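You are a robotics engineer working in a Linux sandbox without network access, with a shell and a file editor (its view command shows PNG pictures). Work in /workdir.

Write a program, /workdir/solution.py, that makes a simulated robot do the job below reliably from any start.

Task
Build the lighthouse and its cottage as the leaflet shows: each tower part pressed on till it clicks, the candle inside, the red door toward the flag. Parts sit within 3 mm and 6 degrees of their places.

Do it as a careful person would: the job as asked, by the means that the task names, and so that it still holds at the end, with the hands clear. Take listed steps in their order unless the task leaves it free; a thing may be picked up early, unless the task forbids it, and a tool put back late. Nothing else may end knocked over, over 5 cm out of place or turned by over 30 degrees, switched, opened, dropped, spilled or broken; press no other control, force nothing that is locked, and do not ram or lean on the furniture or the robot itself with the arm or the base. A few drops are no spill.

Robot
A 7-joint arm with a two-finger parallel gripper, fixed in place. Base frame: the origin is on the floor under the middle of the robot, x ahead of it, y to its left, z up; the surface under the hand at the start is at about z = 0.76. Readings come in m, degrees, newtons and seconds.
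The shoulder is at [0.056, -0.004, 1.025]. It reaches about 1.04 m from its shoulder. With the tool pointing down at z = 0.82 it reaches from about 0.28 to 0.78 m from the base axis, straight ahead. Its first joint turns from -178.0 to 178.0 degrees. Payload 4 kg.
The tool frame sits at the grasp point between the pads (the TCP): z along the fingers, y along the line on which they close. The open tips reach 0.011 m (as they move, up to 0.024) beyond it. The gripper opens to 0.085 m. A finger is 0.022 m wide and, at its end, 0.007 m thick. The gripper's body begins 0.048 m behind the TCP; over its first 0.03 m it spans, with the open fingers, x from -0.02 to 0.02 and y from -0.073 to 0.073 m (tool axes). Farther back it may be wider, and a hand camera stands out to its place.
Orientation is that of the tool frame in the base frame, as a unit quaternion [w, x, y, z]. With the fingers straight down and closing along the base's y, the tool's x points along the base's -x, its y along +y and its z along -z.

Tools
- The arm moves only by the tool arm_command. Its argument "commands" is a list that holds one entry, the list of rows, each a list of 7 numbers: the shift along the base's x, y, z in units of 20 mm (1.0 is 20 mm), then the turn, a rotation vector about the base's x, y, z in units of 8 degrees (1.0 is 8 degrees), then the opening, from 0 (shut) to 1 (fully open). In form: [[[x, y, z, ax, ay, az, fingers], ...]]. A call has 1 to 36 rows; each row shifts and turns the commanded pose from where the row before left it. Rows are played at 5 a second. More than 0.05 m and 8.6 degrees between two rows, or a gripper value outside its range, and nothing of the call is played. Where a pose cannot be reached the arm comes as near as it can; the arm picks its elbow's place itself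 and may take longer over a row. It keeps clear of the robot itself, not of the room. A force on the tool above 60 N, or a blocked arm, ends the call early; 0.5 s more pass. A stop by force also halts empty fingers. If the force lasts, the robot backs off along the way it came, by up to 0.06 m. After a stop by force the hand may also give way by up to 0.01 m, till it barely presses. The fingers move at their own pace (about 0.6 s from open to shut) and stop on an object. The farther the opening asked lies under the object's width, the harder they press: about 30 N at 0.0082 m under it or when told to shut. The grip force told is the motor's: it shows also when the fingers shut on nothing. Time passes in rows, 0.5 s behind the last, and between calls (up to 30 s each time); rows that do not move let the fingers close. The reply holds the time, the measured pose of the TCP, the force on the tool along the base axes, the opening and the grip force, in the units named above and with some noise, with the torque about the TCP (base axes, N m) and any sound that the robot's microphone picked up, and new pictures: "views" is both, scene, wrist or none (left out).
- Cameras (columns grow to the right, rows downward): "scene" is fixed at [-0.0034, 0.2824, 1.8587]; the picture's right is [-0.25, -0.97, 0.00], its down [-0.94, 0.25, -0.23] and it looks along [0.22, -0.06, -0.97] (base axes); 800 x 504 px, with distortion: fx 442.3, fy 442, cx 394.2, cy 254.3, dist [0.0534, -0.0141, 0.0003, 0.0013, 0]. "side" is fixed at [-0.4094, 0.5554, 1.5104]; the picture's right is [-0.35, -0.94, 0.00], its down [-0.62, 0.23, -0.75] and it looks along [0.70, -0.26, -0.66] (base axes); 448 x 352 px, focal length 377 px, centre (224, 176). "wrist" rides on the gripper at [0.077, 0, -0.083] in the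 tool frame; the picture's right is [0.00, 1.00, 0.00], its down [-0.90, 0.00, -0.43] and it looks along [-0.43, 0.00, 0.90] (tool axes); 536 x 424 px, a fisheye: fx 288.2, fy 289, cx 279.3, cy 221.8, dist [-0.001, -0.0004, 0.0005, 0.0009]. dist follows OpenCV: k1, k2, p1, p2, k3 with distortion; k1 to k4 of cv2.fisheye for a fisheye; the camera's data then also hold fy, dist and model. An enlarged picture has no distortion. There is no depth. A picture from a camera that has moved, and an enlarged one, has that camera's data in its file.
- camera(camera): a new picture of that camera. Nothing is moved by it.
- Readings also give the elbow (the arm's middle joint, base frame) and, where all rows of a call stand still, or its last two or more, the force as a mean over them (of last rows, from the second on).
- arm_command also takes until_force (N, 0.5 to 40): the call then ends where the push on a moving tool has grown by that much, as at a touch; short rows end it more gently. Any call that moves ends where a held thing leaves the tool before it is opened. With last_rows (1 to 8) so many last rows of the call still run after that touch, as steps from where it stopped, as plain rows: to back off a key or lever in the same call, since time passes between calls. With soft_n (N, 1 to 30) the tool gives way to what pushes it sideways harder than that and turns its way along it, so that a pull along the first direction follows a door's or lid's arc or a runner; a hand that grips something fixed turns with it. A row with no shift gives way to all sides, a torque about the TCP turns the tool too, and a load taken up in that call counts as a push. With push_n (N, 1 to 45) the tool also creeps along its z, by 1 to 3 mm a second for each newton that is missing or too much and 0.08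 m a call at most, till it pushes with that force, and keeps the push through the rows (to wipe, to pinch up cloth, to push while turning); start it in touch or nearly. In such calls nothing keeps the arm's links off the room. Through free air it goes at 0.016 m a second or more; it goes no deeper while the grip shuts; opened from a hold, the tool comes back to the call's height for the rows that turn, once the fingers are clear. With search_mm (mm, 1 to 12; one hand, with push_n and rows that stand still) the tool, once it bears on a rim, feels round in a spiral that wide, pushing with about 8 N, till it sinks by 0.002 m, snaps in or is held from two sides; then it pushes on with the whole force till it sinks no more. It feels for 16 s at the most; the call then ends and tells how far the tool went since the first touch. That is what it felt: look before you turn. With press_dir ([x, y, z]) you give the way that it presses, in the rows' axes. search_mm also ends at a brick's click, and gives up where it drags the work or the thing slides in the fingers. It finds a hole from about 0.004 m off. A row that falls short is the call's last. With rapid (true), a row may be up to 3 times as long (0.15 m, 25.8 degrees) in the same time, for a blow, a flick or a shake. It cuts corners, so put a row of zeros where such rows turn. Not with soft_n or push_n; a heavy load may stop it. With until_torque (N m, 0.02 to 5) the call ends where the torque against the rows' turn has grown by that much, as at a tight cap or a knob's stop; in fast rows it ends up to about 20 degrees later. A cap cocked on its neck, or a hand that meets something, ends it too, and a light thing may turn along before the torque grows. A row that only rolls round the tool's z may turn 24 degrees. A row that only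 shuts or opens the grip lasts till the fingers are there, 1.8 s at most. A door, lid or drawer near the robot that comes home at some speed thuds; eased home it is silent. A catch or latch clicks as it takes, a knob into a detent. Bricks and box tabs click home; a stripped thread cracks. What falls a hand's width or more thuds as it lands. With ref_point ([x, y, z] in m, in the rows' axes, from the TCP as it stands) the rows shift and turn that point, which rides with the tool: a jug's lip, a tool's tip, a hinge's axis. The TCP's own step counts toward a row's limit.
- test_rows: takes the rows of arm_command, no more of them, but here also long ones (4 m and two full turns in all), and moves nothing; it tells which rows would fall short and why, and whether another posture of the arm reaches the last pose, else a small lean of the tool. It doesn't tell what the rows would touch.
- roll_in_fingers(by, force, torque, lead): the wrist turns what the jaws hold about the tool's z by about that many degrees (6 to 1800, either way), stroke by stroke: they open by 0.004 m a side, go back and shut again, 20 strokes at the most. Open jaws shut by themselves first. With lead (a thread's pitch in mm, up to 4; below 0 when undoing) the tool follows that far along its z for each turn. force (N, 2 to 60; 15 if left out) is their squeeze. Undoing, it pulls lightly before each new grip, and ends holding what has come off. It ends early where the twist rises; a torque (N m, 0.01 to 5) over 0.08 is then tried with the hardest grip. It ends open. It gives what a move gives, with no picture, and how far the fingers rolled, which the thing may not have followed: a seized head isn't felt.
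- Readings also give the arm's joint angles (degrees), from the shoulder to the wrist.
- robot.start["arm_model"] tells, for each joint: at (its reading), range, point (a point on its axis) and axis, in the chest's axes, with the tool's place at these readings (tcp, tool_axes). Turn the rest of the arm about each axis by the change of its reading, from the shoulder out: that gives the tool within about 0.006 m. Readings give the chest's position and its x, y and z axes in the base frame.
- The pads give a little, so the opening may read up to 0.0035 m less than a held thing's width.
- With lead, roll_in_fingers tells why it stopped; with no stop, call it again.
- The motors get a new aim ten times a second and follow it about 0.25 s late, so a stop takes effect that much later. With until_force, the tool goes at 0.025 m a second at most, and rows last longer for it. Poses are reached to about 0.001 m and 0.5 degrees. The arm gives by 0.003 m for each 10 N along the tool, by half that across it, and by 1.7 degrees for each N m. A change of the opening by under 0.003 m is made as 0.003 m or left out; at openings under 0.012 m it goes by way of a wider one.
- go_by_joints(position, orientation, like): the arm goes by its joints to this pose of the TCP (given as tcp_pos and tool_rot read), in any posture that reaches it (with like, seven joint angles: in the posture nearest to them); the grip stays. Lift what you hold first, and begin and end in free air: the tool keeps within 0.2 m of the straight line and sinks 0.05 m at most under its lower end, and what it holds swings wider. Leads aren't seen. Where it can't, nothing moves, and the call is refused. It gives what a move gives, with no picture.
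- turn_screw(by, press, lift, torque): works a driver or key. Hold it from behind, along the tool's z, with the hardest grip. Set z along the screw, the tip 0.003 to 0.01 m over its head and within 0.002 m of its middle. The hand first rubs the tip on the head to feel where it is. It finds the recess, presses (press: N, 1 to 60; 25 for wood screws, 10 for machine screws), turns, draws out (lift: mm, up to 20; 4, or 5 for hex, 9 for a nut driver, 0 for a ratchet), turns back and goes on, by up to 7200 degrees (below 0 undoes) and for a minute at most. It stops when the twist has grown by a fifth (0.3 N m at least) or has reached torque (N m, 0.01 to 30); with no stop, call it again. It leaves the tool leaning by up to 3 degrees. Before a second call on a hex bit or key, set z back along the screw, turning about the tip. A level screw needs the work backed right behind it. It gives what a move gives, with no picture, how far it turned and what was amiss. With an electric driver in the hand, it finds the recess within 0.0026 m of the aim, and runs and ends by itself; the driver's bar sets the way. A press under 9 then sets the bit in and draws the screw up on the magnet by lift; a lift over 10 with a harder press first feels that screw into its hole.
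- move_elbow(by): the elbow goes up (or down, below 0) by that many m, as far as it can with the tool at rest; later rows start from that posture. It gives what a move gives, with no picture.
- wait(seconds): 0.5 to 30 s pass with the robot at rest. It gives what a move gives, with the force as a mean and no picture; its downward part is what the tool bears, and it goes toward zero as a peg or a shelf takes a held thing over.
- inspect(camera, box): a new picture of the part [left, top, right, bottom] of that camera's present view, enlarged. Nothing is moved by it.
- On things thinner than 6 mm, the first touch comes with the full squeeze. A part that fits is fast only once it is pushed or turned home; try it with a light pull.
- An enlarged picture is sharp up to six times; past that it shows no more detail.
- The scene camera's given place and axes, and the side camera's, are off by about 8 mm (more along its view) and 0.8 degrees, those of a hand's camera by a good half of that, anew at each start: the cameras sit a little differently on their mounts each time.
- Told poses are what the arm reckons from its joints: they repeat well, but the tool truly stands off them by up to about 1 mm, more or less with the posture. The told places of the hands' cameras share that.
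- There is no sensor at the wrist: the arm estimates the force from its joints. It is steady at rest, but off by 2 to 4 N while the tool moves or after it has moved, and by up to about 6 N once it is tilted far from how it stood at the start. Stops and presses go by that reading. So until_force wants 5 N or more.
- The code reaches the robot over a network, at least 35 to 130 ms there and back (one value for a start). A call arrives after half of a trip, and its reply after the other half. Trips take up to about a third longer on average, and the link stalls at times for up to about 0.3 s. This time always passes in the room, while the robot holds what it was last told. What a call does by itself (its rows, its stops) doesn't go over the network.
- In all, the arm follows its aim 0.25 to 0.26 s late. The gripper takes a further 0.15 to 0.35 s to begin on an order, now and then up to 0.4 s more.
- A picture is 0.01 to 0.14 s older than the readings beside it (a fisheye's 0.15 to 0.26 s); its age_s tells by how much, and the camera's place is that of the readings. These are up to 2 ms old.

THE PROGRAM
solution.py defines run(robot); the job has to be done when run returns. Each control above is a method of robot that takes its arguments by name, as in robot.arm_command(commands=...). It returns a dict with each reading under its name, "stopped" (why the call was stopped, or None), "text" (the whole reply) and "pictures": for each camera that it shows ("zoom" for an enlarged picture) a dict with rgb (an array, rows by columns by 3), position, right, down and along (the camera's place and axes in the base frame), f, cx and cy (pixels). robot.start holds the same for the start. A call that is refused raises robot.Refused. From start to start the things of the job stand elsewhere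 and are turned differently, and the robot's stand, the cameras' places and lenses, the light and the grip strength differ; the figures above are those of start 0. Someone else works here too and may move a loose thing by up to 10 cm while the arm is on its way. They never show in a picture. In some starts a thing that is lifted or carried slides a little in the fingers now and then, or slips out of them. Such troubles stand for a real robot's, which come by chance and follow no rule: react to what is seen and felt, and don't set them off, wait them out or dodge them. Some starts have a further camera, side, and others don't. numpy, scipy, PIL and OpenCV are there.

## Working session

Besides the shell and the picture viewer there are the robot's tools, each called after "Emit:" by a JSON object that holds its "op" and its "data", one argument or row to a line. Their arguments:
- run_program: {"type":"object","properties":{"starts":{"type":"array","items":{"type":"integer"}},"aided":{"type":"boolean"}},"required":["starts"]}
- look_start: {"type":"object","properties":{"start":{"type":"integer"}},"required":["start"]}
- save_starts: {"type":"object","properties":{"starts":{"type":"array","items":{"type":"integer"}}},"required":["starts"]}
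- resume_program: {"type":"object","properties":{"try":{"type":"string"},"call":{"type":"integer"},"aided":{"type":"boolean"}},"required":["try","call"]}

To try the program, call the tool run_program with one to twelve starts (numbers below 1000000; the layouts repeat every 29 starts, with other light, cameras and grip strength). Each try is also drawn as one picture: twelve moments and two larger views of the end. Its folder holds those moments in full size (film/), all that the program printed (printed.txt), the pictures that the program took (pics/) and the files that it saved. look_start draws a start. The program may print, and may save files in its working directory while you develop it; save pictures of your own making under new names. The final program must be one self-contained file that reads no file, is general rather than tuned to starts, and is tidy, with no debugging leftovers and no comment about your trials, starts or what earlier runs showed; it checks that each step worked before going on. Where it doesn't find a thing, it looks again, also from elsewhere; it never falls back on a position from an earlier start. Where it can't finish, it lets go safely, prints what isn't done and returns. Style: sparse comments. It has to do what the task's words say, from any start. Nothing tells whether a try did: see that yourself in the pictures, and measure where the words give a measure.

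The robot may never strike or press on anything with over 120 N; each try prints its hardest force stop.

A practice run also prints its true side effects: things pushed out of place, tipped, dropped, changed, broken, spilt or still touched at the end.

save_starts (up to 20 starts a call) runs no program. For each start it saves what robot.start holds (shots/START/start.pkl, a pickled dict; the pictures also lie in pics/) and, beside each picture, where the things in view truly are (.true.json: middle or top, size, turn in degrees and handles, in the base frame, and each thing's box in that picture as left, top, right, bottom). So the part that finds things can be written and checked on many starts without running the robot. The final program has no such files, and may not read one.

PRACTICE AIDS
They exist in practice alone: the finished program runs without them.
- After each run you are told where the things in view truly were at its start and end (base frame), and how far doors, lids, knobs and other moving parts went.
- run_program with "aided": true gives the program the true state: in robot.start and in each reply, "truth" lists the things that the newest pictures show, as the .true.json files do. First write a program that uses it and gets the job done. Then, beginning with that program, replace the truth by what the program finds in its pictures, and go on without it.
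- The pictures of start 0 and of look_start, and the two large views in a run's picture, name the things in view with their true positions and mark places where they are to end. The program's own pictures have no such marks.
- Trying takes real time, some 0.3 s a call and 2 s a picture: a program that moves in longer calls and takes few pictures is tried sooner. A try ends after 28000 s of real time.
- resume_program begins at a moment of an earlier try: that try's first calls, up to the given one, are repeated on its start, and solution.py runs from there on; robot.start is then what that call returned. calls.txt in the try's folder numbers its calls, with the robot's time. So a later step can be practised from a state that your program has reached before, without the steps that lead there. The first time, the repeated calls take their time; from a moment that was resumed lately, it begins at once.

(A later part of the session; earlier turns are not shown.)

```bash
cd /workdir; cat mk.sh; wc -l src/*.py; cat src/b_parts.py
```

```text
#!/bin/sh
cd /workdir
cat src/*.py > solution.py
[ "$1" = final ] || cat dev/spy.py >> solution.py
python3 -m py_compile solution.py && (python3 -m pyflakes solution.py 2>/dev/null; true)
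  264 src/a_geom.py
  190 src/b_parts.py
  239 src/c_vision.py
  215 src/e_arm.py
   96 src/f_world.py
  168 src/g_find.py
   86 src/h_move.py
  235 src/i_plan.py
  219 src/j_scout.py
  317 src/k_job.py
 2029 total


# ---------------------------------------------------------------- the things (mm)

BOARD_TOP, GRASS = 9 * MM, 30 * MM
TOWER_AT, COTTAGE_AT, FLAG_AT = (-49.5, 12.65), (47.9, 6.7), (17.8, -49.5)


def island_shape():
    shape = Shape().lathe([(34.05, 0), (34.05, 3.6), (24.7, 3.6), (24.7, 9.2), (23.2, 11)], at=TOWER_AT)
    for side in (-15, 15):
        shape.lathe([(4, 0), (4, 7.3), (2.65, 9.5)], at=(COTTAGE_AT[0] + side, COTTAGE_AT[1]))
    return shape.ring(4.15, 0, FLAG_AT).cover(circle(400) * [99, 67, 0] * MM, "grass")


def shore_shape():
    rim = circle(24)
    return Shape(6).block([*(rim * [128, 93, 0] - Z * 30), *(rim * [120, 85, 0] - Z * 8), *(rim * [106, 74, 0])],
                          edges=False)


def board_on_cloth():
    shape = Shape(8).block(box([-135, 135], [-120, 120], [-9, 0]))
    points = box(np.arange(-160, 161, 20), np.arange(-145, 146, 20.7), [0])
    out = (np.abs(points[:, :2]) - [135, 120]).max(1)
    return shape.cover(points[out < -10] * MM, "wood").cover(points[out > 10] * MM, "cloth")


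def storey_shape(r, colour):
    return Shape().lathe([(r, 0), (r - 2, 32), (r - 6.2, 32), (r - 6.2, 37.5), (r - 7.7, 39)], colour).ring(r - 4, 0)


def cottage_shape():
    shape = Shape().block(box([-28, 28], [-20, 20], [0, 30]), "white")
    for x in (-1, 1):
        shape.lathe([(3.8, 30), (3.8, 35.5), (2.3, 37)], at=(15 * x, 0)).ring(4.2, 0, (15 * x, 0))
        for y in (-20.1, 20.1):
            shape.line(*[(x * u, y, z) for u, z in ((13, 11.4), (21, 11.4), (21, 21.8), (13, 21.8), (13, 11.4))])
    return shape


def roof_shape():
    shape = Shape().block([*box([-30.2, 30.2], [-22, 22], [0, 8.4]), (-30.2, 0, 25.8), (30.2, 0, 25.8)], "navy")
    return shape.ring(4.2, 0, (-15, 0)).ring(4.2, 0, (15, 0))


def flag_shape():
    shape = Shape(1.2).lathe([(2.6, 0), (3.8, 1.3), (3.8, 16.6)], rings=[0])
    shape.lathe([(6.5, 16.6), (6.5, 46.8), (3.2, 51.2), (3.2, 89.5)], "white", rings=[0, 1])
    shape.lathe([(3.2, 89.5), (4.8, 92), (4.8, 96.2), (1.5, 99)], rings=[0, 3])
    pennant = [(3, 67.2), (34.2, 77.4), (3, 87.5)]
    return shape.block([(x, y, z) for x, z in pennant for y in (-1, 1)], "yellow")


def gallery_shape():
    shape = Shape().lathe([(21, 0), (29, 9.2), (29, 17.4), (17.1, 17.4), (17.1, 24)], "navy", rings=[0, 1, 2, 4])
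    return shape.ring(16, 25.2).ring(12.5, 24).ring(17, 0)


def candle_shape():
    shape = Shape(1).lathe([(12.1, 0), (12.1, 19.4)], "cream", rings=[1]).ring(12.15, 0.7)
    return shape.lathe([(2, 19.4), (4.5, 25), (1.1, 33)], "yellow", rings=[1])


def lantern_shape():
    return Shape(clear=True).lathe([(20.9, 0), (20.9, 38.4)]).ring(20.9, 3.1).ring(20.9, 35).ring(17.7, 38.4)


def dome_shape():
    shape = Shape().lathe([(25.7, 0), (25.7, 11), (3.3, 28)], "red", rings=[0, 1]).ring(21.3, 0)
    return shape.lathe([(3, 28), (4.8, 31.3), (4.8, 34.8), (1, 38.3)], rings=[1, 2])


ISLAND, SHORE = island_shape(), shore_shape()
BOARD = Shape(10).block(box([-137, 137], [-122, 122], [-40, 0]))
BOARD_ON_CLOTH = board_on_cloth()
HOLDER = Shape().block(box([-20, 20], [-20, 20], [0, 22])).ring(4.4, 22)


class Part:
    """One piece of the kit.

    seat: its pose on the island; entry: how far it slides on; period: the turn after which it looks the same.
    bands: (width, bottom, top, directions) where the pads can take it.
    rests: (tip about x, tip about y) in which it can lie, the usual one first. marks: points of its dark patches.
    press_gap: for a part that clicks, the opening at which the finger tips bear on its top.
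    """

    def __init__(self, name, shape, colour, at, height, entry, bands, rests, period=0, marks=None, press_gap=None):
        self.name, self.shape, self.colour, self.at, self.bands = name, shape, colour, at, bands
        self.seat, self.entry = Pose(None, np.array([*at, height]) * MM), entry * MM
        self.rests = [turn(Y, about_y) @ turn(X, about_x) for about_x, about_y in rests]
        self.period, self.marks, self.press_gap, self.clicks = period, marks, press_gap, press_gap is not None
        self.round, self.stands = period <= 90, rests[0] == (0, 0)
        self.steepest, self.usual = (15, self.rests[:1]) if self.stands else (75, self.rests[:2])
        self.pose, self.last_at = None, None
        self.placed = self.staged = self.clicked = self.handled = False
        self.presses = 0
        self.views, self.not_at, self.failed = [], [], []

    def lose(self):
        self.last_at, self.pose = self.pose.p, None

    def look(self, R):
        """Numbers that are the same for turns that give the same outline."""
        across = np.outer(R[:, 0], R[:, 0]).ravel() if self.stands else R[:, 0]
        return np.r_[R[:, 2], across * (not self.round)]

    def turns(self, thorough):
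        """The ways in which it may lie on the table, also leaning on an edge."""
        yaws = [turn(Z, yaw) for yaw in np.linspace(0, 360, 2 * int(350 * self.shape.radius) + 2, endpoint=False)]
        turns = [yaw @ rest for rest in (self.rests if thorough else self.usual) for yaw in yaws]
        if self.stands and (thorough or self.round):
            turns += [turn(axis, 20) @ yaw for axis in circle(8) for yaw in yaws]
        return [turns[i] for i in thinned(np.array([self.look(R) for R in turns]), 0.013)]


def kit():
    """The parts in the leaflet's order."""
    around, finely = range(0, 360, 15), range(0, 360, 5)
    door = box([-3, 0, 3], [-20.1], [5, 9, 13]) * MM
    parts = [
        Part("cottage", cottage_shape(), "white", COTTAGE_AT, 0, 9.5, [(40, 0, 30, (0, 180)), (56, 0, 30, (90, 270))],
             [(0, 0), (90, 0), (0, 90), (165, 0)], 360, door),
        Part("flag", flag_shape(), "white", FLAG_AT, -16.6, 16.6,
             [(13, 17, 47, finely), (6.4, 52, 66, finely), (7.6, 1, 16, finely), (9.6, 90, 98, finely)],
             [(side * about_x, 10) for about_x in (90, 112, 68) for side in (1, -1)], 360),
        Part("roof", roof_shape(), "navy", COTTAGE_AT, 30, 7, [(60.4, 0, 20, (90, 270)), (44, 0, 8.4, (0, 180))],
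             [(0, 0), (142, 0), (90, 0), (0, 90)], 180)]
    for i, name in enumerate(("large white storey", "large red storey", "small white storey", "small red storey")):
        r, colour = 29 - 2 * i, name.split()[1]
        pane = box([r - 0.9], [-2, 0, 2], [14, 16.5, 19]) * MM
        windows = np.vstack([pane @ turn(Z, yaw) for yaw in range(0, 360, 90)]) if colour == "white" else None
        parts.append(Part(name, storey_shape(r, colour), colour, TOWER_AT, 4 + 32 * i, 7, [(2 * r - 2, 6, 32, around)],
                          [(0, 0), (93.6, 0), (180, 0)], 90 if colour == "white" else 0, windows, 0))
    return parts + [
        Part("gallery", gallery_shape(), "navy", TOWER_AT, 132, 7, [(58, 9, 18, around)],
             [(0, 0), (180, 0), (90, 0), (45, 0), (150, 0)], press_gap=22),
        Part("candle", candle_shape(), "cream", TOWER_AT, 150, 7, [(24, 0, 19, around)], [(0, 0), (90, 0)]),
        Part("lantern", lantern_shape(), "", TOWER_AT, 150, 7, [(42, 8, 38, around)], [(0, 0), (90, 0)], press_gap=31),
        Part("dome", dome_shape(), "red", TOWER_AT, 181, 7, [(51.4, 0, 11, around)],
             [(0, 0), (133, 0), (90, 0)], press_gap=0)]


# ---------------------------------------------------------------- the hand (mm, tool frame)

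OPEN = 0.085
CAMERA = Pose([[0, -0.9026, -0.4305], [1, 0, 0], [0, -0.4305, 0.9026]], (0.077, 0, -0.083))


def tip_reach(gap):
    """How far the finger tips stand beyond the TCP at this opening."""
    return np.sqrt(0.0575 ** 2 - (gap / 2 - 0.0055) ** 2) - 0.033


@functools.lru_cache(maxsize=None)
def hand_shape(gap):
    half, tip = gap / 2, tip_reach(gap * MM) / MM
    shape = Shape(1.3)
    for side in ([1, 1, 1], [1, -1, 1]):
        shape.block(box([-11, 11], [half, half + 7], [tip - 38, tip]) * side, "finger", False)
        shape.block(box([-7.5, 7.5], [half + 7, half + 13.5], [tip - 45, tip - 6]) * side, "finger", False)
    shape.step = 2.5 * MM
    for side in ([1, 1, 1], [1, -1, 1]):
        knee = box([-13.5, 13.5], [half + 1.5, half + 14], [tip - 39, tip - 48])
        shape.block(np.vstack([knee, box([-19.5, 19.5], [7, 19], [-78])]) * side, "link", False)
        elbow = box([-11, 11], [half + 12, half + 32], [tip - 46, tip - 58])
        shape.block(np.vstack([elbow, box([-11, 11], [35, 59 + gap / 9], [-82 - gap / 9])]) * side, "link", False)
    return shape.block([*box([-16, 16], [-18, 18], [-48]), *box([-31, 31], [-37, 37], [-82])], "link", False)


def hand(gap):
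    return hand_shape(round(gap / MM))


def wrist_points():
    shape = Shape(4).lathe([(38, -350), (38, -82)])
    shape.block([*box([54, 84], [-13, 13], [-117, -83]), *box([30, 40], [-6, 6], [-120])])
    return shape.block(box([30, 67], [-42, 42], [-162, -128])).block(box([-51, -30], [-15, 15], [-119, -79])).skin


WRIST = wrist_points()


@functools.lru_cache(maxsize=None)
def hand_cloud(gap):
    """Points on the hand at an opening in mm, and the berth that each should keep."""
    shape = hand_shape(gap)
    berth = np.r_[np.where(shape.colours == "finger", 0, 2 * MM), np.full(len(WRIST), 6 * MM)]
    return np.vstack([shape.skin, WRIST]), berth
```

```bash
cd /workdir; cat src/i_plan.py
```

```text
# ---------------------------------------------------------------- choosing grasps

def lack(room, wanted):
    return np.clip(1 - room / wanted, 0, 2) ** 2


@functools.lru_cache(maxsize=None)
def pad_places(width, bottom, top, pitch):
    """Where the TCP may be, in the plane of a band's axis, for the pads to cover it; with a cost, best first."""
    R, tip = DOWN @ turn(Y, pitch), tip_reach(width * MM) / MM
    axis = np.outer(np.linspace(bottom, top, 24), Z)
    step = np.clip((top - bottom) / 8, 1.5, 4)
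    across = np.arange(-int(18 / step), int(18 / step) + 1) * step
    places = axis.mean(0) - box(across, [0], tip - np.arange(-10, min(width, 26), 0.9)) @ R.T
    x, _, z = ((axis - places[:, None]) @ R).transpose(2, 0, 1)
    held = np.clip(np.min([11 - np.abs(x), tip - z, z - tip + 36], 0) / 4, 0, 1)
    length = held.mean(1) * (top - bottom)
    off_middle, depth = ((held * a).sum(1) / (held.sum(1) + 1e-9) for a in (x, tip - z))
    cost = 6 / np.clip(length, 0.1, 20) + (off_middle / 9) ** 2 + (depth / 40) ** 2
    order = [i for i in np.argsort(cost) if length[i] > 3.5]
    return places[order] * MM, cost[order]


def pads_clear(part, R, places, width):
    """For each TCP place, whether the pads would shut on nothing wider than the band."""
    skin, tip = part.shape.skin @ R, tip_reach(width * MM)
    x, _, z = (skin[np.abs(skin[:, 1]) > (width / 2 + 1.2) * MM] - (places @ R)[:, None]).transpose(2, 0, 1)
    return ~((np.abs(x) < 0.0125) & (z < tip + 0.002) & (z > tip - 0.04)).any(1)


def graze(width):
    """How far the finger tips may be aimed into the ground: a thin thing is taken with them brushing it."""
    return Z * 1.8 * MM * (width < 20)


class Grips:
    """All the ways to set the hand round a part, in the part's frame, up to an angle with its axis.

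    At an angle of 0 only those are kept from which the camera sees the part's front.
    """

    def __init__(self, part, steepest):
        self.kinds = [(band, pitch, direction) for band in part.bands for direction in band[3]
                      for pitch in range(-165, 181, 15)
                      if abs(pitch) <= steepest and (steepest or abs(wrap(direction)) <= 40)]
        self.turns = np.array([turn(Z, direction) @ DOWN @ turn(Y, pitch) for _, pitch, direction in self.kinds])
        heights = np.array([(band[1] + band[2]) / 2 * MM for band, _, _ in self.kinds])
        self.places = np.outer(heights, Z) - 0.018 * self.turns[:, :, 2]
        self.costs = np.abs(heights - part.shape.middle[2]) / 0.1 + [
            0.2 * part.bands.index(band) + (band[0] < 10) + part.stands * 0.6 * min(abs(pitch) / 15, 1.5)
            for band, pitch, _ in self.kinds]


grips_of = functools.lru_cache(maxsize=None)(Grips)


class Stance:
    """The hand round a part: its pose, the opening it comes and goes with and how far back it is clear."""

    def __init__(self, tool, opening, back, cost):
        self.tool, self.opening, self.back, self.cost = tool, opening, back, cost


class Move:
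    """A way to take a part and set it down at target; grasp is the tool's pose in the part's frame."""

    def __init__(self, grasp, width, take, leave, target, cost):
        self.grasp, self.width, self.take, self.leave, self.target, self.cost = grasp, width, take, leave, target, cost


class Planner:
    def __init__(self, world, model):
        self.world, self.model = world, model

    def unease(self, grips, pose, chosen=slice(None)):
        """A cheap measure of how awkward each grip is for the arm."""
        at = pose(grips.places[chosen])
        x, y, z = np.moveaxis(pose.R @ grips.turns[chosen], -1, 0)
        out = unit(at * [1, 1, 0])
        side = x + x[:, 2:] / (1.001 - z[:, 2:]) * (z - Z)
        roll = np.degrees(np.arccos(np.clip((unit(side) * out).sum(1), -1, 1)))
        tilt = np.degrees(np.arccos(np.clip(-z[:, 2], -1, 1)))
        stretch = np.linalg.norm(self.model.wrist(at, z), axis=1) - SPAN
        return ((tilt / 50) ** 2 + 99 * (tilt > 68) + (y[:, 2] / 0.4) ** 2 + np.minimum((z * out).sum(1), 0) ** 2
                + roll / 600 + (np.maximum(roll - 80, 0) / 60) ** 2
                + 0.5 * np.maximum(1 + stretch / 0.03, 0) ** 2 + 99 * (stretch > 0.005))

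    def tip_costs(self, part, pose, R, places, width):
        """For each TCP place, how tight it is for the finger tips."""
        across = np.outer([-1, 1], np.array([0.5, 5, 10]) + width / 2).ravel()
        tips = box([-11, 0, 11], across, [0]) * MM + Z * tip_reach(width * MM)
        points = pose(places[:, None] + tips @ R.T).reshape(-1, 3)
        room = self.world.room(points + graze(width), self.world.bodies(part), 0.004).reshape(len(places), -1).min(1)
        clear = self.world.clear_of_clutter(points).reshape(len(places), -1).min(1)
        return 0.6 * lack(room, 3 * MM) + 99 * (room < 0) + 4 * lack(clear, 0.012)

    def stance(self, part, pose, grasp, width, rise=0.0):
        """How the hand fits round a part at a pose, or None."""
        world, tool = self.world, pose @ grasp
        skin = grasp.into(part.shape.skin)
        back = max(tip_reach(width * MM) - skin[np.abs(skin[:, 0]) < 0.02, 2].min() + 0.012, 0.035)
        stack = [other.shape for other in world.parts if other.placed and other.at == part.at]
        beneath = [BOARD, SHORE] + (stack if rise else [])
        low_bodies = [body for body in world.bodies(part) if body[0] in beneath]
        tall_bodies = [body for body in world.bodies(part) if body[0] not in beneath]
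        best = None
        for play, price in ((18, 0), (11, 0.15), (6, 0.6)):
            gap = int(min(width + play, OPEN / MM))
            (opened, berth), (shut, shut_berth) = hand_cloud(gap), hand_cloud(int(width))
            sweep = np.vstack([opened - Z * back * share for share in (0, 0.33, 0.67, 1)])
            if world.room(grasp(sweep), [(part.shape, Pose())], 0.002, False).min() < 1.5 * MM:
                continue
            points, berth = tool(np.vstack([sweep, shut])), np.r_[np.tile(berth, 4), shut_berth]
            low = (world.room(points + graze(width), low_bodies, 0.014) - berth).min()
            beside = (world.room(points, tall_bodies, 0.014, False) - berth).min()
            if low < -0.3 * MM or beside < 1.5 * MM:
                continue
            crowding = (0.3 * lack(low, 2 * MM) + 2 * lack(beside, 7 * MM)
                        + 4 * lack(world.clear_of_clutter(points).min(), 0.012))
            if best is None or price + crowding < best.cost:
                best = Stance(tool, gap * MM, back, price + crowding)
            if crowding < 0.15:
                break
        for shift in (0 * Z, -back * tool.R[:, 2], Z * (rise + 0.02)) if best else ():
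            joints = self.model.solve(tool.shifted(shift))
            if joints is None:
                return None
            best.cost += strain(joints) / 3
        return best

    def move(self, part, targets, steepest, limit, rise=0.0):
        """The best Move from the part's pose to one of (pose, cost), or None."""
        grips, pose = grips_of(part, steepest), part.pose
        here = grips.costs + self.unease(grips, pose)
        for tool in part.failed:
            here += 1.2 * (((pose.R @ grips.turns) * tool.R).sum((1, 2)) > 2.9)
        chosen = np.flatnonzero(here < limit)
        if not targets or not len(chosen):
            return None
        totals = here[chosen, None] + np.array([cost + self.unease(grips, at, chosen) for at, cost in targets]).T
        best = None
        for n in np.argsort(totals.min(1)):
            (band, pitch, direction), R, total = grips.kinds[chosen[n]], grips.turns[chosen[n]], totals[n]
            places, costs = pad_places(*band[:3], pitch)
            if total.min() + costs[0] > limit:
                continue
            places = places @ turn(Z, direction).T
            tight, takes = self.tip_costs(part, pose, R, places, band[0]), {}
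            usable = tight < 99
            usable[usable] = pads_clear(part, R, places[usable], band[0])
            places, costs, tight = places[usable], costs[usable], tight[usable]
            for k in np.argsort(total)[:6] if len(places) else ():
                if total[k] + costs[0] + 0.05 > limit:
                    break
                target = targets[k][0]
                tighter = np.maximum(tight, self.tip_costs(part, target, R, places, band[0]))
                i = np.argmin(costs + tighter)
                grasp, cost = Pose(R, places[i]), total[k] + costs[i] + 99 * (tighter[i] >= 99)
                if cost + 0.05 > limit:
                    continue
                if i not in takes:
                    takes[i] = self.stance(part, pose, grasp, band[0])
                if not takes[i] or cost + takes[i].cost + 0.05 > limit:
                    break
                leave = self.stance(part, target, grasp, band[0], rise)
                if leave and cost + takes[i].cost + leave.cost < limit:
                    limit = cost + takes[i].cost + leave.cost
                    best = Move(grasp, band[0] * MM, takes[i], leave, target, limit)
        return best

    def seats(self, part):
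        """The flag may go in at any turn, to be set right afterwards."""
        return [(self.world.island @ part.seat @ Pose(turn(Z, yaw)), 0 if part.stands or not yaw else 0.6)
                for yaw in range(0, 360, part.stands and part.period or 15)]

    def to_seat(self, part, limit):
        return self.move(part, self.seats(part), part.steepest, limit, part.entry + HOVER)

    def pressing(self, part):
        """How the finger tips can bear on the top of a seated part, or None."""
        world, gap = self.world, part.press_gap
        skin, stances = part.shape.skin, []
        top, flat = part.pose(Z * skin[:, 2].max()), skin[skin[:, 2] > skin[:, 2].max() - MM, 0].max() > 0.005
        others = [(other.shape, other.pose) for other in world.parts if other.pose and not world.in_tower(other)]
        for tilt, roll in itertools.product((0, 8, 16, 24, 32), range(-90, 91, 30)):
            R = hand_turn(-Z, roll, top) @ turn(Y, tilt)
            tool = Pose(R, top - R @ [-0.011 * bool(tilt and flat), 0, tip_reach(gap * MM)])
            joints, room = self.model.solve(tool.shifted(Z * 0.03)), world.room(tool(hand_cloud(gap)[0]), others).min()
            if joints is not None and room > 0.003:
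                cost = tilt / 16 + abs(roll) / 300 + strain(joints) + 2 * lack(room, 0.015)
                stances.append(Stance(tool, gap * MM, 0.03, cost))
        return min(stances, key=lambda stance: stance.cost, default=None)

    def flanking(self, part):
        """How the hand can take a part of the tower from the side, or None."""
        width, bottom, top, directions = part.bands[0]
        turns = [turn(Z, direction) @ DOWN @ turn(Y, pitch) for direction in directions for pitch in (62, 72)]
        grasps = [Pose(R, Z * (bottom + top) / 2 * MM - R[:, 2] * (tip_reach(width * MM) - 0.012)) for R in turns]
        stances = filter(None, [self.stance(part, part.pose, grasp, width, 0.01) for grasp in grasps])
        return min(stances, key=lambda stance: stance.cost + abs(roll_of(stance.tool)) / 150, default=None)

    def free_spots(self, part):
        """Up to three roomy places on the boards."""
        world = self.world
        places = np.reshape([board(grid(0 * Z, 0.091, 0.015)) for board in world.boards], (-1, 3))
        room = world.room(places + Z * 0.015, [b for b in world.bodies(part) if b[0] is not BOARD], 0.08, False)
        cost = -room + 0.3 * np.maximum(np.abs(np.linalg.norm(places[:, :2], axis=1) - 0.6) - 0.08, 0)
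        cost += 0.04 * np.linalg.norm(places - part.pose.p, axis=1)
        spots = []
        for place in places[np.argsort(cost)]:
            if len(spots) < 3 and all(np.linalg.norm(place - spot) > 0.06 for spot in spots):
                spots.append(place)
        return spots

    def resting(self, part, rests, onward, steepest):
        """Poses clear of other things on a board, each with the cost of going on from it to one of onward."""
        others = [body for body in self.world.bodies(part) if body[0] is not BOARD]
        shape, grips, targets = part.shape, grips_of(part, steepest), []
        then = grips.costs + np.min([cost + self.unease(grips, at) for at, cost in onward], 0)
        for (rank, spot), rest, yaw in itertools.product(enumerate(self.free_spots(part)), rests, range(0, 360, 30)):
            pose = standing(shape, turn(Z, yaw) @ rest).shifted(spot)
            if self.world.room(pose(shape.skin[some(len(shape.skin), 150)]), others, 0.02, False).min() > 0.012:
                targets.append((pose, 0.2 * rank + (then + self.unease(grips, pose)).min()))
        return [(pose, 2 * (cost - min(cost for _, cost in targets))) for pose, cost in targets]

    def to_board(self, part, limit):
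        """The best Move to a place and turn on a board from which the part is easier to take, or None."""
        ready = self.resting(part, part.usual, self.seats(part), part.steepest)
        move = self.move(part, ready, 180, limit)
        if move or not ready or not part.stands or angle(part.pose.R[:, 2], Z) < 60:
            return move
        rolls = [turn(X, 90) @ turn(Z, yaw) for yaw in range(0, 360, 30 if part.round else 90)]
        return self.move(part, self.resting(part, rolls, ready, 180), 180, limit)
```

```bash
cd /workdir; cat src/k_job.py
```

```text
# ---------------------------------------------------------------- the job

TRIES = 20


class Builder:
    def __init__(self, robot):
        self.world = World()
        self.arm = Mover(robot, self.world)
        self.scout, self.planner = Scout(robot, self.arm, self.world), Planner(self.world, self.arm.model)
        self.part, self.move, self.grasp = None, None, None

    def holding(self):
        return max(self.move.width - 0.0045, 0.002) < self.arm.gap < self.move.width + 0.004

    def held_pose(self):
        return self.arm.pose @ self.grasp.inv()

    def back_off(self, stance):
        tool = self.arm.pose
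        self.arm.follow([tool.shifted(-stance.back * tool.R[:, 2])], 0.012)

    def reach_for(self, part, move):
        """Brings the open fingers round a part, after a last look at it."""
        arm, take, shape, others = self.arm, move.take, part.shape, self.world.things(part)
        part.failed.append(take.tool)
        arm.opening = take.opening
        arm.travel(take.tool.shifted(-take.back * take.tool.R[:, 2]))
        view = arm.look(part.pose(shape.middle), shape.radius + 0.012)
        seen = fit(shape, part.pose, [view], (1.5, 1, 0.7, 0.5, 0.3), stiffness_of(1, 3, 2, 1), others)
        if in_sight(shape, seen, view, others) > 0.4:
            if appraise(shape, seen, [view], others) < 0.18 or seen.apart(part.pose)[0] > 0.004:
                raise Trouble("it has moved")
            part.pose = fit(shape, seen, part.views + [view], (0.7, 0.5, 0.3), others=others)
        tool = part.pose @ move.grasp
        way = tool.R[:, 2]
        near = tool.shifted(-0.006 * way)
        arm.settle(tool.shifted(-take.back * way), 0.7 * MM)
        if not arm.follow([near], 0.005, until_force=9):
            arm.creep(way, (near.p - arm.pose.p) @ way)
        if arm.pose.apart(near)[0] < 0.003:
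            arm.settle(near, 0.6 * MM)
            arm.creep(way, (tool.p - arm.pose.p) @ way)
        if arm.pose.apart(tool)[0] > 0.0035:
            self.back_off(take)
            raise Trouble("the fingers met something")

    def take(self, part, move):
        self.reach_for(part, move)
        arm = self.arm
        arm.grip(0)
        tool = arm.pose
        self.part, self.move = part, move
        self.grasp = Pose(move.grasp.R, part.pose.into(tool.p) - move.grasp.R[:, 1] * (
            (part.pose.into(tool.p) - move.grasp.p) @ move.grasp.R[:, 1]))
        if not self.holding():
            self.let_go(move.take)
            raise Trouble("the fingers missed it")
        part.handled = True
        part.lose()
        arm.load = self.grasp.into(part.shape.skin[thinned(part.shape.skin, 0.008)])

    def let_go(self, stance):
        """Eases off, opens the fingers and draws back."""
        arm, part = self.arm, self.part
        arm.ease_off()
        part.pose = self.held_pose() if self.holding() else part.pose
        self.part, arm.load = None, arm.load[:0]
        arm.grip(stance.opening)
        self.back_off(stance)

    def check_grasp(self, view):
        """Finds how the part sits in the fingers; it may have slid."""
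        if not self.holding():
            raise Trouble("it slipped out")
        shape, guess, tool = self.part.shape, self.held_pose(), self.arm.pose
        fits = [fit(shape, guess, [view], (1.5, 1, 0.7, 0.5, 0.3, 0.2), stiffness_of(1, 2, 2, 2))]
        if appraise(shape, fits[0], [view]) < 0.4:
            for x, z, degrees in itertools.product((0, -0.005, 0.005), (0, 0.005, 0.01), (0, -12, 12)):
                start = guess.turned(turn(tool.R[:, 1], degrees), tool.p).shifted(tool.R @ [x, 0, z])
                fits.append(fit(shape, start, [view], (2, 1.5, 1, 0.7, 0.5, 0.3, 0.2), stiffness_of(4, 4, 3, 3)))
        score, pose = max(((appraise(shape, pose, [view]), pose) for pose in fits), key=lambda f: f[0])
        if score < 0.15:
            raise Trouble("it sits askew in the fingers")
        self.grasp = pose.inv() @ tool

    def look_at_load(self):
        view = self.arm.look(self.held_pose()(self.part.shape.middle), self.part.shape.radius + 0.012)
        self.check_grasp(view)
        return view

    def lift(self):
        if not self.arm.follow([self.arm.pose.shifted(Z * 0.025)], 0.008) or not self.holding():
            raise Trouble("it slipped out")

    def hover(self, tool, aside):
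        """Carries the part to a pose beside another, or as little above it as keeps the way between them clear."""
        for _ in range(12):
            if self.arm.berth([tool.shifted(aside * share) for share in (0, 0.5, 1)]) > 0.012:
                break
            tool = tool.shifted(Z * 0.008)
        self.arm.travel(tool.shifted(aside))

    def set_down(self, target, stance):
        """Lowers the part on to the table or a board till that bears it."""
        arm = self.arm
        arm.travel((target @ self.grasp).shifted(Z * 0.02))
        arm.creep(-Z, 0.023)
        self.let_go(stance)

    def restage(self, part, move):
        self.take(part, move)
        self.lift()
        self.arm.travel(move.leave.tool.shifted(Z * 0.03))
        self.look_at_load()
        self.set_down(move.target, move.leave)
        part.staged, part.failed = True, []

    def line_up(self, seat):
        """Brings the part just over its seat, given in the island's frame; gives the tool's pose when it is home."""
        arm, world, part = self.arm, self.world, self.part
        for _ in range(3):
            home = world.island @ seat @ self.grasp
            self.hover(home.shifted(Z * (part.entry + HOVER)), -0.05 * part.stands * unit(level(home.R[:, 0])))
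            view = arm.look(world.island(seat.p + Z * part.entry), 0.075)
            if not self.scout.check_island(view, [(part.shape, self.held_pose())]):
                continue
            self.look_at_load()
            over = (world.island @ seat @ self.grasp).shifted(Z * (part.entry + 0.005))
            above = Pose(over.R, level(over.p) + Z * arm.pose.p[2])
            if not (arm.follow([above]) and arm.follow([over], 0.005, until_force=9)):
                raise Trouble("it met something over its seat")
            self.look_at_load()
            home = world.island @ seat @ self.grasp
            arm.settle(home.shifted(Z * (part.entry + 0.004)))
            return home
        raise Trouble("the island keeps moving")

    def slide_on(self, home):
        """Lowers the part on to its seat, feeling for the way in where it catches; tells whether it went on."""
        arm, entry = self.arm, self.part.entry
        for caught in (False, True) * 3:
            height = arm.pose.p[2] - home.p[2]
            if height < 0.43 * entry:
                break
            if not caught:
                arm.creep(-Z, height + 0.003)
            elif height > entry + 0.004 or not self.holding() or not arm.feel_for_hole():
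                break
        return arm.pose.p[2] - home.p[2] < 0.43 * entry

    def fit_on(self, part, move):
        """Carries a part to its seat. A slanted view misjudges distance, so later tries aim nearer and farther."""
        arm, seat = self.arm, self.world.island.inv() @ move.target
        slant = level(move.leave.tool.R[:, 2]) @ self.world.island.R
        self.take(part, move)
        self.lift()
        for beyond in (0, -0.002, 0.002):
            if self.slide_on(self.line_up(seat.shifted(slant * beyond))):
                break
            arm.ease_off()
            arm.follow([arm.pose.shifted(Z * 0.02)], 0.005)
        else:
            raise Trouble("it does not go on")
        self.let_go(move.leave)
        part.pose, part.failed, part.presses = self.world.island @ seat, [], 0

    def press(self, part):
        """Presses on a seated part's top, harder each time, till it clicks."""
        arm, stance = self.arm, self.planner.pressing(part)
        if not stance:
            raise Trouble("the fingers cannot get on to it")
        wanted = 1 + sum(other.clicked for other in self.world.parts if other is not part)
        arm.opening, top = stance.opening, stance.tool
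        arm.travel(top.shifted(Z * stance.back))
        if arm.follow([top.shifted(Z * 0.008)], 0.008, until_force=9):
            arm.settle(top.shifted(Z * 0.008))
        arm.creep(-Z, arm.pose.p[2] - top.p[2] + 0.006)
        touched = abs(arm.pose.p[2] - top.p[2]) < 0.004
        if not touched:
            arm.ease_off()
        if not (touched and arm.bear_down(wanted, 40)):
            arm.grip(min(stance.opening, 0.011))
        arm.follow([arm.pose.shifted(Z * stance.back)], 0.012)
        if not touched:
            raise Trouble("its top is not where it should be")
        part.presses += 1
        if part.presses > 1:
            self.mend(wanted)
        part.clicked = arm.snaps >= wanted

    def mend(self, wanted):
        """A joint lower down that has sprung open shuts only when its own part is pushed."""
        arm = self.arm
        for part in self.world.parts:
            if not part.clicked or arm.snaps >= wanted:
                continue
            self.scout.check_island(*self.scout.views_of(self.world.island.p, 0.14, CLOSE_UP[:1]))
            if stance := self.planner.flanking(part):
                arm.opening, tool = stance.opening, stance.tool
                arm.travel(tool.shifted(-stance.back * tool.R[:, 2]))
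                if arm.follow([tool], 0.005, until_force=9):
                    arm.settle(tool)
                    arm.grip(0)
                    arm.bear_down(wanted, 30)
                    arm.grip(stance.opening)
                self.back_off(stance)

    def bring(self, part):
        """Puts a part on its seat or, if the hand cannot do that in one go, lays it ready on a board."""
        planner, staged = self.planner, part.staged
        part.staged = False
        if move := not staged and planner.to_seat(part, 4 if part.stands else 5.5):
            self.fit_on(part, move)
        elif move := not staged and planner.to_board(part, 14):
            self.restage(part, move)
        elif move := planner.to_seat(part, 10):
            self.fit_on(part, move)
        elif move := planner.to_board(part, 24):
            self.restage(part, move)
        else:
            raise Trouble("the fingers cannot get round it")

    def turn_flag(self, part):
        """Turns the standing flag till the pennant points as in the leaflet. It may spin as the fingers shut."""
        arm, world = self.arm, self.world
        target = Pose(world.island.R, part.pose.p)
        part.pose = Pose(turn(Z, heading(part.pose.R[:, 0])), part.pose.p)
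        move = self.planner.move(part, [(target, 0)], 0, 14)
        if not move:
            raise Trouble("the fingers cannot get round it")
        self.take(part, move)
        for _ in range(3):
            tool, guess = arm.pose, self.held_pose()
            view = arm.look(guess(Z * 0.065), 0.05)
            score, seen = max(sightings_at_seat(part, guess, [view], world), key=lambda f: f[0])
            if score > 0.25:
                self.grasp = Pose(turn(Z, heading(seen.R[:, 0])), guess.p).inv() @ tool
            planned = roll_of(move.leave.tool) - roll_of(tool)
            degrees = planned + wrap(heading(target.R[:, 0]) - heading(self.held_pose().R[:, 0]) - planned)
            if abs(degrees) < 1:
                break
            arm.follow([tool.turned(turn(Z, degrees * share), guess.p) for share in np.linspace(0.2, 1, 5)])
        self.let_go(move.leave)

    def attempt(self, part, degrees):
        """Looks at a part and does the next thing that it needs; tells whether no more is to be done to it."""
        if not self.scout.surveyed:
            self.scout.survey()
        self.scout.locate(part)
        aside, above, tilt, yaw = self.world.misfit(part)
        seated = aside < 0.006 and above < (0.004 if part.clicks else 0.003) and tilt < 6
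        if not seated or (part.stands and yaw > degrees):
            self.bring(part)
        elif part.clicks:
            self.press(part)
            return part.clicked or part.presses >= 3
        elif yaw > degrees:
            self.turn_flag(part)
        else:
            return True
        return False

    def recover(self):
        """Frees the hand: a part that is still held goes back to where it was taken."""
        part, arm = self.part, self.arm
        if not part:
            return
        arm.grip(0)
        if arm.gap > 0.002:
            try:
                arm.follow([arm.pose.shifted(Z * 0.02)], 0.008)
                return self.set_down(self.move.take.tool @ self.move.grasp.inv(), self.move.take)
            except Trouble:
                arm.grip(0)
        if arm.gap > 0.002:
            arm.follow([arm.pose.shifted(-Z * 0.35)], 0.005, True, until_force=6)
            arm.creep(-Z, 0.012)
        part.last_at = arm.pose.p
        self.let_go(self.move.take)

    def build(self, part):
        """Works at a part till it is seen to be in place."""
        part.placed, troubles = False, []
        for count in range(TRIES):
            try:
                if self.attempt(part, 3 if count < TRIES / 2 else 5):
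                    part.placed, part.views = True, []
                    self.world.move_island(self.world.island)
                    return
            except (Trouble, self.arm.robot.Refused) as trouble:
                self.recover()
                troubles.append(str(trouble))
                if troubles.count(NOWHERE) > 1:
                    break
        raise Trouble(f"the {part.name}: {troubles[-1] if troubles else 'it does not sit right'}")


def run(robot):
    builder = Builder(robot)
    parts = builder.world.parts
    cottage, flag, roof, *tower = parts
    try:
        # the parts that sit loosely are checked again once the hand has worked beside them
        for part in [cottage, flag, cottage, roof, *tower, flag, roof]:
            builder.build(part)
    except Trouble as trouble:
        print(f"Stopped, {trouble}.")
    for part in parts:
        if not part.placed:
            print(f"Not in place: the {part.name}.")
        elif part.clicks and not part.clicked:
            print(f"In place, but not heard to click: the {part.name}.")
    placed = sum(part.placed for part in parts)
    print(f"{placed} of {len(parts)} parts are in place and {builder.arm.snaps} joints have clicked.")
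```

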